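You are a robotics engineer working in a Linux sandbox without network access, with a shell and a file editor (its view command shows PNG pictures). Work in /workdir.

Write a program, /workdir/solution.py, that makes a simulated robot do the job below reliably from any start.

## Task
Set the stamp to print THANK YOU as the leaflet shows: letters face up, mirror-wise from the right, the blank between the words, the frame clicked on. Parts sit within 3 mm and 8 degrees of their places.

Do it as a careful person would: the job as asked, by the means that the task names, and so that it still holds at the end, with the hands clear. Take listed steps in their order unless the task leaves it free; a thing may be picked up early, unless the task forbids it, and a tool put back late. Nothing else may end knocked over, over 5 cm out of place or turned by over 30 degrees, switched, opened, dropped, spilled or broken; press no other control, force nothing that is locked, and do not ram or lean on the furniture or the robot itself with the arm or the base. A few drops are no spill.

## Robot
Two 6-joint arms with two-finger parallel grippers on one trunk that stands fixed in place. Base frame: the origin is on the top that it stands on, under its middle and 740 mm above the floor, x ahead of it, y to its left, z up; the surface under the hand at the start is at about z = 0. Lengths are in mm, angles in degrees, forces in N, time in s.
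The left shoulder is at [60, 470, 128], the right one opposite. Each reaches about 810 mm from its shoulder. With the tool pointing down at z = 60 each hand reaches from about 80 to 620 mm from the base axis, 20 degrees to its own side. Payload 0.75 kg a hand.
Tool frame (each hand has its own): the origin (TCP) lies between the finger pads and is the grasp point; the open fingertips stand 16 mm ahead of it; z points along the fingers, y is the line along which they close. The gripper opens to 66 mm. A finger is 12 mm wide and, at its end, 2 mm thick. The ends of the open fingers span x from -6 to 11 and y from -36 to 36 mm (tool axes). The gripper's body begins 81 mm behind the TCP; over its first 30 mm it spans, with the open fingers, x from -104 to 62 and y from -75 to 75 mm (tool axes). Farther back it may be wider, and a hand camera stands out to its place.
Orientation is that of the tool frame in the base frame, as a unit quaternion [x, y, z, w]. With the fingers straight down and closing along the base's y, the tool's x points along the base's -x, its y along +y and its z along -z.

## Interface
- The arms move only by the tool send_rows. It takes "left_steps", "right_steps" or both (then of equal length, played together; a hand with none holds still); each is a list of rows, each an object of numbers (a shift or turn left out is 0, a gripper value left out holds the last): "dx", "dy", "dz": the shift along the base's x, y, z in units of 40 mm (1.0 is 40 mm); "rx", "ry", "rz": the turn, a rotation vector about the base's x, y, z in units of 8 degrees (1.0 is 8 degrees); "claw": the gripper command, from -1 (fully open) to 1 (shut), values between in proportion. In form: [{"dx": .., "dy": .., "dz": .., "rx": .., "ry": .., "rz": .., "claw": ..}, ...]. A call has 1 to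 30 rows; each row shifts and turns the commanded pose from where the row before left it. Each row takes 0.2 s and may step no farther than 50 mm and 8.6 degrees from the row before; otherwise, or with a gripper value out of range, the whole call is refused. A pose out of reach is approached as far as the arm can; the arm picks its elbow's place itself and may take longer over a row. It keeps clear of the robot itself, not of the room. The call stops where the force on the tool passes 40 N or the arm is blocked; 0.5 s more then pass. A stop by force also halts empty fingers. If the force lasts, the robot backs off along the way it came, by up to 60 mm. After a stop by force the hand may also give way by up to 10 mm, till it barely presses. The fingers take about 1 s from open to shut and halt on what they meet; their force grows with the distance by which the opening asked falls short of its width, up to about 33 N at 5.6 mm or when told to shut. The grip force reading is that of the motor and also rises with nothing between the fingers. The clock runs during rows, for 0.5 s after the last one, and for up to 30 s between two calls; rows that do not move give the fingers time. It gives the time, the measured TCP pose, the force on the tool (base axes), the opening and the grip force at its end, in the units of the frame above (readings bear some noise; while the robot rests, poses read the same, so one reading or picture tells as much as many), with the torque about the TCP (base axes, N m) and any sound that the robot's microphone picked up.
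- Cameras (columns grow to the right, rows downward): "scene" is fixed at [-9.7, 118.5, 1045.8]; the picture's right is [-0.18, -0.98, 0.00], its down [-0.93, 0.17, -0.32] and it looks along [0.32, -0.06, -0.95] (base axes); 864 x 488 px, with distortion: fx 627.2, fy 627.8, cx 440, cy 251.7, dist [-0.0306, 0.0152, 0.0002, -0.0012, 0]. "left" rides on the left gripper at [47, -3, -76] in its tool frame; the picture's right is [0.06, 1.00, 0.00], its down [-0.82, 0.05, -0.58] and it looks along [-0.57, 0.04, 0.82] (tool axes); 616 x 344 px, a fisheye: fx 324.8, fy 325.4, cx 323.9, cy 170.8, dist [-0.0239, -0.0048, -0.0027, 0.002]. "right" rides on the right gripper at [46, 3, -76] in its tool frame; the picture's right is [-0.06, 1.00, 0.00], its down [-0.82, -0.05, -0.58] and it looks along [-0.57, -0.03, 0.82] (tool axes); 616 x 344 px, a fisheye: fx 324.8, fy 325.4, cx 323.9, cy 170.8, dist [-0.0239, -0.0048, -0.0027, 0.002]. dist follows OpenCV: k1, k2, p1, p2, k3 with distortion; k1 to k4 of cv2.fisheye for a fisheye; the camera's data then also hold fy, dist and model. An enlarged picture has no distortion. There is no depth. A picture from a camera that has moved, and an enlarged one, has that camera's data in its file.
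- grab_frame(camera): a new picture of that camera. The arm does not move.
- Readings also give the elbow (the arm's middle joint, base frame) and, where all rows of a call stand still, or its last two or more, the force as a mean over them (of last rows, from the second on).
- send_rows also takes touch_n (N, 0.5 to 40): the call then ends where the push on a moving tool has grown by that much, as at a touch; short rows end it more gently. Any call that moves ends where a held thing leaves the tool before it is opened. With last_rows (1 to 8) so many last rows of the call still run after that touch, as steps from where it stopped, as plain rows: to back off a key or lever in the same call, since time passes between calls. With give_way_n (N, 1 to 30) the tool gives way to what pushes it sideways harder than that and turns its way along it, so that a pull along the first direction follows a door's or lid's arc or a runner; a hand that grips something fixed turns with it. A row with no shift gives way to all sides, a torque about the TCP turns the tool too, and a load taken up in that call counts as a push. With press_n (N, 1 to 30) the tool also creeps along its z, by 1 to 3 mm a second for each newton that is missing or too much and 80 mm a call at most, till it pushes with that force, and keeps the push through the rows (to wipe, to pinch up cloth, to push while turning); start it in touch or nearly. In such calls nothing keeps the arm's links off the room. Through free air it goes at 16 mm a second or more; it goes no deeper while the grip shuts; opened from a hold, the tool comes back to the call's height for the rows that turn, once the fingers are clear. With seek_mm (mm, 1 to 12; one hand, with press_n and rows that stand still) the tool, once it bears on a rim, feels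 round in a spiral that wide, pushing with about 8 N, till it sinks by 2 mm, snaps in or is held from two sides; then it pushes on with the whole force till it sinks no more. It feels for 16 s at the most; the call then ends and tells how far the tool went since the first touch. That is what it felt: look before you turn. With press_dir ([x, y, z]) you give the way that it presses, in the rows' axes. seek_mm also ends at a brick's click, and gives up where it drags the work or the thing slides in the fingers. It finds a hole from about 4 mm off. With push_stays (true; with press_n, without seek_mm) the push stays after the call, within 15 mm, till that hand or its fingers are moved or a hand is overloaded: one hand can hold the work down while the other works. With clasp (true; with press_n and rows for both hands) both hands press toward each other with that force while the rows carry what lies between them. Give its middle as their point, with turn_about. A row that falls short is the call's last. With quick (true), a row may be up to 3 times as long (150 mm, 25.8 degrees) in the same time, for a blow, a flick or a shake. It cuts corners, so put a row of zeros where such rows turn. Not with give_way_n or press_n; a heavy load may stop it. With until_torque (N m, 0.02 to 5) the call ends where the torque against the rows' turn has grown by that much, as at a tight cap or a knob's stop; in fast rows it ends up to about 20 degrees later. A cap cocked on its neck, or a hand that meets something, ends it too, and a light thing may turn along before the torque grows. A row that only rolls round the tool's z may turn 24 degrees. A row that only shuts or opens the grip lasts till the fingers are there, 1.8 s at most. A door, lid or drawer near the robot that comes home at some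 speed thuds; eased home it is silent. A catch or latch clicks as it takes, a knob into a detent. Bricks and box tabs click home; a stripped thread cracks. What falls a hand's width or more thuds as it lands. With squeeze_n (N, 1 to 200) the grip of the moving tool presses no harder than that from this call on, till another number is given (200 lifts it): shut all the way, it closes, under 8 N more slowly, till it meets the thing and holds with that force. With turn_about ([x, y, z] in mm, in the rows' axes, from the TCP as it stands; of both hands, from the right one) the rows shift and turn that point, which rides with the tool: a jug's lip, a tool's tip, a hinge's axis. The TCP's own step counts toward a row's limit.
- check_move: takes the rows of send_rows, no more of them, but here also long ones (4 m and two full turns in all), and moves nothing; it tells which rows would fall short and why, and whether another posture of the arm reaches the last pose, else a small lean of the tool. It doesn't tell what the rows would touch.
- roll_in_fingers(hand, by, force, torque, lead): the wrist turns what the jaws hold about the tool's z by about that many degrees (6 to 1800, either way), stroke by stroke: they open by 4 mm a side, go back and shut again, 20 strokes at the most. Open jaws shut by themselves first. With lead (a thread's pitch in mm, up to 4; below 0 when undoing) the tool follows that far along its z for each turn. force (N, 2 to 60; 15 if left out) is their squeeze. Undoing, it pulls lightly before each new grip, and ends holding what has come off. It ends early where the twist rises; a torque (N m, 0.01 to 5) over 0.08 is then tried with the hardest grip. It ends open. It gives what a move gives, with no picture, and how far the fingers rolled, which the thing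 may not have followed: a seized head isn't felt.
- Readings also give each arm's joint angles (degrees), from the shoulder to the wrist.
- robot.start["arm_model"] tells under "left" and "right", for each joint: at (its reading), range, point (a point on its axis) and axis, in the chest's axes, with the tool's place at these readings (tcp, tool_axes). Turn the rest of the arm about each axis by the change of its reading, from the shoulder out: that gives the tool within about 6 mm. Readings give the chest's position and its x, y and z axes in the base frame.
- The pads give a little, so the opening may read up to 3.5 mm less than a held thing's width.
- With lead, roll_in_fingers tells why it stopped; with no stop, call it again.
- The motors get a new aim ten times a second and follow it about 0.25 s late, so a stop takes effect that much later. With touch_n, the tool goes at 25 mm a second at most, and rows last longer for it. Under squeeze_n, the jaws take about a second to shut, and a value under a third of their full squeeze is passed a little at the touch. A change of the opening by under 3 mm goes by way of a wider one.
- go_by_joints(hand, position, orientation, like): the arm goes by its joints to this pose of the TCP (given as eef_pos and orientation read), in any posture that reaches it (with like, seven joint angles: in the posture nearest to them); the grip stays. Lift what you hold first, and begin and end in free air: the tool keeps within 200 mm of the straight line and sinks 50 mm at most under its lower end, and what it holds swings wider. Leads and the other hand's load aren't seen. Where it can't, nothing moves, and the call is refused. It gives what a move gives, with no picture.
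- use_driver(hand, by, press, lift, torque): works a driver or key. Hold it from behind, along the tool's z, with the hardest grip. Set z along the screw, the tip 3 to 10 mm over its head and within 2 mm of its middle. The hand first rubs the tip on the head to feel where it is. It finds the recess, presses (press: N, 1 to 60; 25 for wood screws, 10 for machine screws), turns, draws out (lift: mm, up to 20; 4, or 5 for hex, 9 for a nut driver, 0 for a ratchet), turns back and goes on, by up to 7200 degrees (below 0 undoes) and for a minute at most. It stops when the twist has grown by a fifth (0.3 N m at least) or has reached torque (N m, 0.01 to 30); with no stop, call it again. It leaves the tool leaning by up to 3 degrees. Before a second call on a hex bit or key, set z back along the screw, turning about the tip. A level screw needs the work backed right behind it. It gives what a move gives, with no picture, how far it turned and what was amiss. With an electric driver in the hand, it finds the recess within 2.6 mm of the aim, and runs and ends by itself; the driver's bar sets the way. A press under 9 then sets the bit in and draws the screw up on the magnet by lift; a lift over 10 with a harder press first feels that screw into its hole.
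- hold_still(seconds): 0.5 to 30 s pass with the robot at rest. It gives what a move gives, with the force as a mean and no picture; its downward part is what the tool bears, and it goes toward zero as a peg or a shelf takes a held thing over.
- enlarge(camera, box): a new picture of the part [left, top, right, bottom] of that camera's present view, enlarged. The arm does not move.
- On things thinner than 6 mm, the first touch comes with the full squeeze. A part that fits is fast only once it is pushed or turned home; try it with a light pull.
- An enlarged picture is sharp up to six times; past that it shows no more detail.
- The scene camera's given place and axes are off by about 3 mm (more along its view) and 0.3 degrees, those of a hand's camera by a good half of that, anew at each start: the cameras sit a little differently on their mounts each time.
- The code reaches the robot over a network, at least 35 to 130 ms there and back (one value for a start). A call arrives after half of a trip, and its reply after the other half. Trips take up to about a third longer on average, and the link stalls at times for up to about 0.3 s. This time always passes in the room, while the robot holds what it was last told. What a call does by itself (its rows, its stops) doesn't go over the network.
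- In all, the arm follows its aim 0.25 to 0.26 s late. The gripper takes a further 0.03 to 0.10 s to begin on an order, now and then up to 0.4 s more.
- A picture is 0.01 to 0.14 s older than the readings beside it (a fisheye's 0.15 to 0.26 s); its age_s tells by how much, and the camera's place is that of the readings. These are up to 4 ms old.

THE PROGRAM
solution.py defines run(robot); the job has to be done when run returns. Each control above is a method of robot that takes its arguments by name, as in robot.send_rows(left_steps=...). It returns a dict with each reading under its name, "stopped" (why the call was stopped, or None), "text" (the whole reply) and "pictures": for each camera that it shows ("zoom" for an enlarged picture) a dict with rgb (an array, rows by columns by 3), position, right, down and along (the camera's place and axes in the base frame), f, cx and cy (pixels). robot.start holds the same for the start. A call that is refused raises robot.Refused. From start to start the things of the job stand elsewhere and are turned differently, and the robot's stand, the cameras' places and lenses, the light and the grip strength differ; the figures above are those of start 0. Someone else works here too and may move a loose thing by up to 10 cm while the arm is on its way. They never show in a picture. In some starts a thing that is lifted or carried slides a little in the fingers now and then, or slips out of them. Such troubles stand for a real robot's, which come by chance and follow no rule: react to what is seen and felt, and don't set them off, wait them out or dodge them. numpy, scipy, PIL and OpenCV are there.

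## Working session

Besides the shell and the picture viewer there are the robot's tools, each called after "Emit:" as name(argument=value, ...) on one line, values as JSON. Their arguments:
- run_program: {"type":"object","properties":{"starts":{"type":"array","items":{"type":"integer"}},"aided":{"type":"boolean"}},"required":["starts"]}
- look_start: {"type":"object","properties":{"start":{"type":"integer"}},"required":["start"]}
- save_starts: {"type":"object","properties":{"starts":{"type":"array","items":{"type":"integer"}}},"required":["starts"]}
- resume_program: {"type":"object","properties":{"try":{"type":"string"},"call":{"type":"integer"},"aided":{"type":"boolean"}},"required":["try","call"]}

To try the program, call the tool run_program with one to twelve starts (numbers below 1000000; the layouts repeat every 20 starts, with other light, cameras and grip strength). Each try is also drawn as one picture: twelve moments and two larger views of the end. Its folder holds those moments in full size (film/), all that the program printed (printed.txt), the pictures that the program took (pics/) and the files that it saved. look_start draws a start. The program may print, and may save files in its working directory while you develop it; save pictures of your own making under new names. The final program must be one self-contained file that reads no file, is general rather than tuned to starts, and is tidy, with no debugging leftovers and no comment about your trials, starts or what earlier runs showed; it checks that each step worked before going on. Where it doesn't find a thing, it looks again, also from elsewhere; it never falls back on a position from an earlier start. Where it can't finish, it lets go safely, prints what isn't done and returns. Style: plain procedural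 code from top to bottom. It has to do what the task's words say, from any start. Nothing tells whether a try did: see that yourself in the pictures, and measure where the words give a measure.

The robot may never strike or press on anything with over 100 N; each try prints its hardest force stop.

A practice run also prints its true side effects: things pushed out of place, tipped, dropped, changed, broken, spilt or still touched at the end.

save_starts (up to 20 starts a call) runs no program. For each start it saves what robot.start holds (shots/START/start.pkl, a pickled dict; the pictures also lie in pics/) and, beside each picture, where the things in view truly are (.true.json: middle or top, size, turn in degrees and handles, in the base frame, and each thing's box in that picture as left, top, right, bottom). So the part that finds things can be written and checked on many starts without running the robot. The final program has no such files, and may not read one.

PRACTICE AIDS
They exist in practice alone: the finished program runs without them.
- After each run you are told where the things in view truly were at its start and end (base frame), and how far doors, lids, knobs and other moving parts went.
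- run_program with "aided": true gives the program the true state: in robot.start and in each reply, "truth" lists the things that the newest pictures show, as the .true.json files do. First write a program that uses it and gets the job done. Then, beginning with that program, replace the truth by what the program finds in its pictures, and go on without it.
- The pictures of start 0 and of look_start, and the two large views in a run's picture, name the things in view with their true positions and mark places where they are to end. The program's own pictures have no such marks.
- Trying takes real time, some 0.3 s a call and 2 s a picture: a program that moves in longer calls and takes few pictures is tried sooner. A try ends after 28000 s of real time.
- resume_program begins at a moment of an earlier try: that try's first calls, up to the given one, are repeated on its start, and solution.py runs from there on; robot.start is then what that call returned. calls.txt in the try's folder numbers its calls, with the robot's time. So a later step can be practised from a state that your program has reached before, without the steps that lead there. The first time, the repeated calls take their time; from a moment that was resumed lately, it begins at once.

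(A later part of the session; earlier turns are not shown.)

View /workdir/v/b110.png

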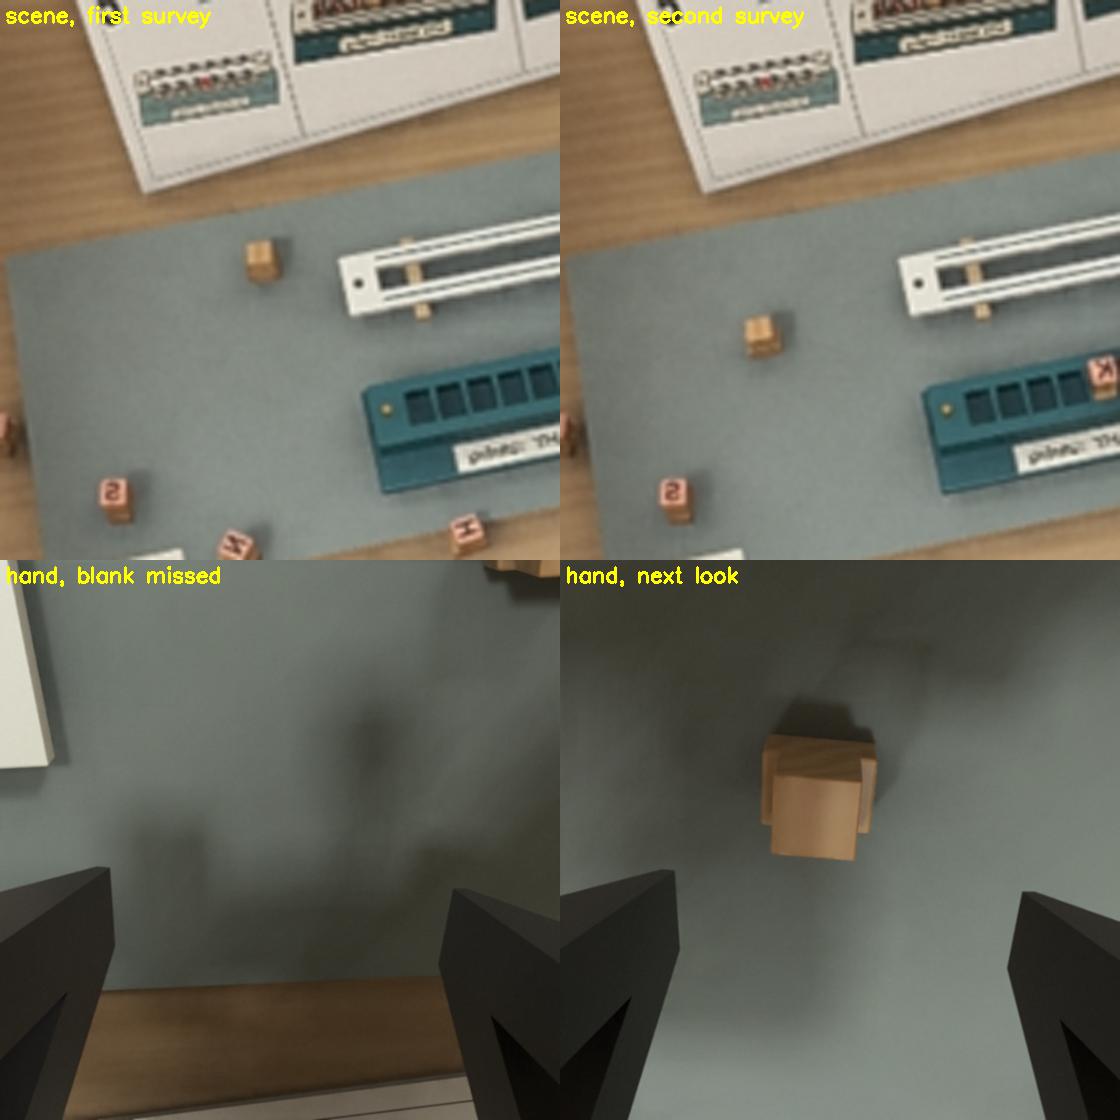

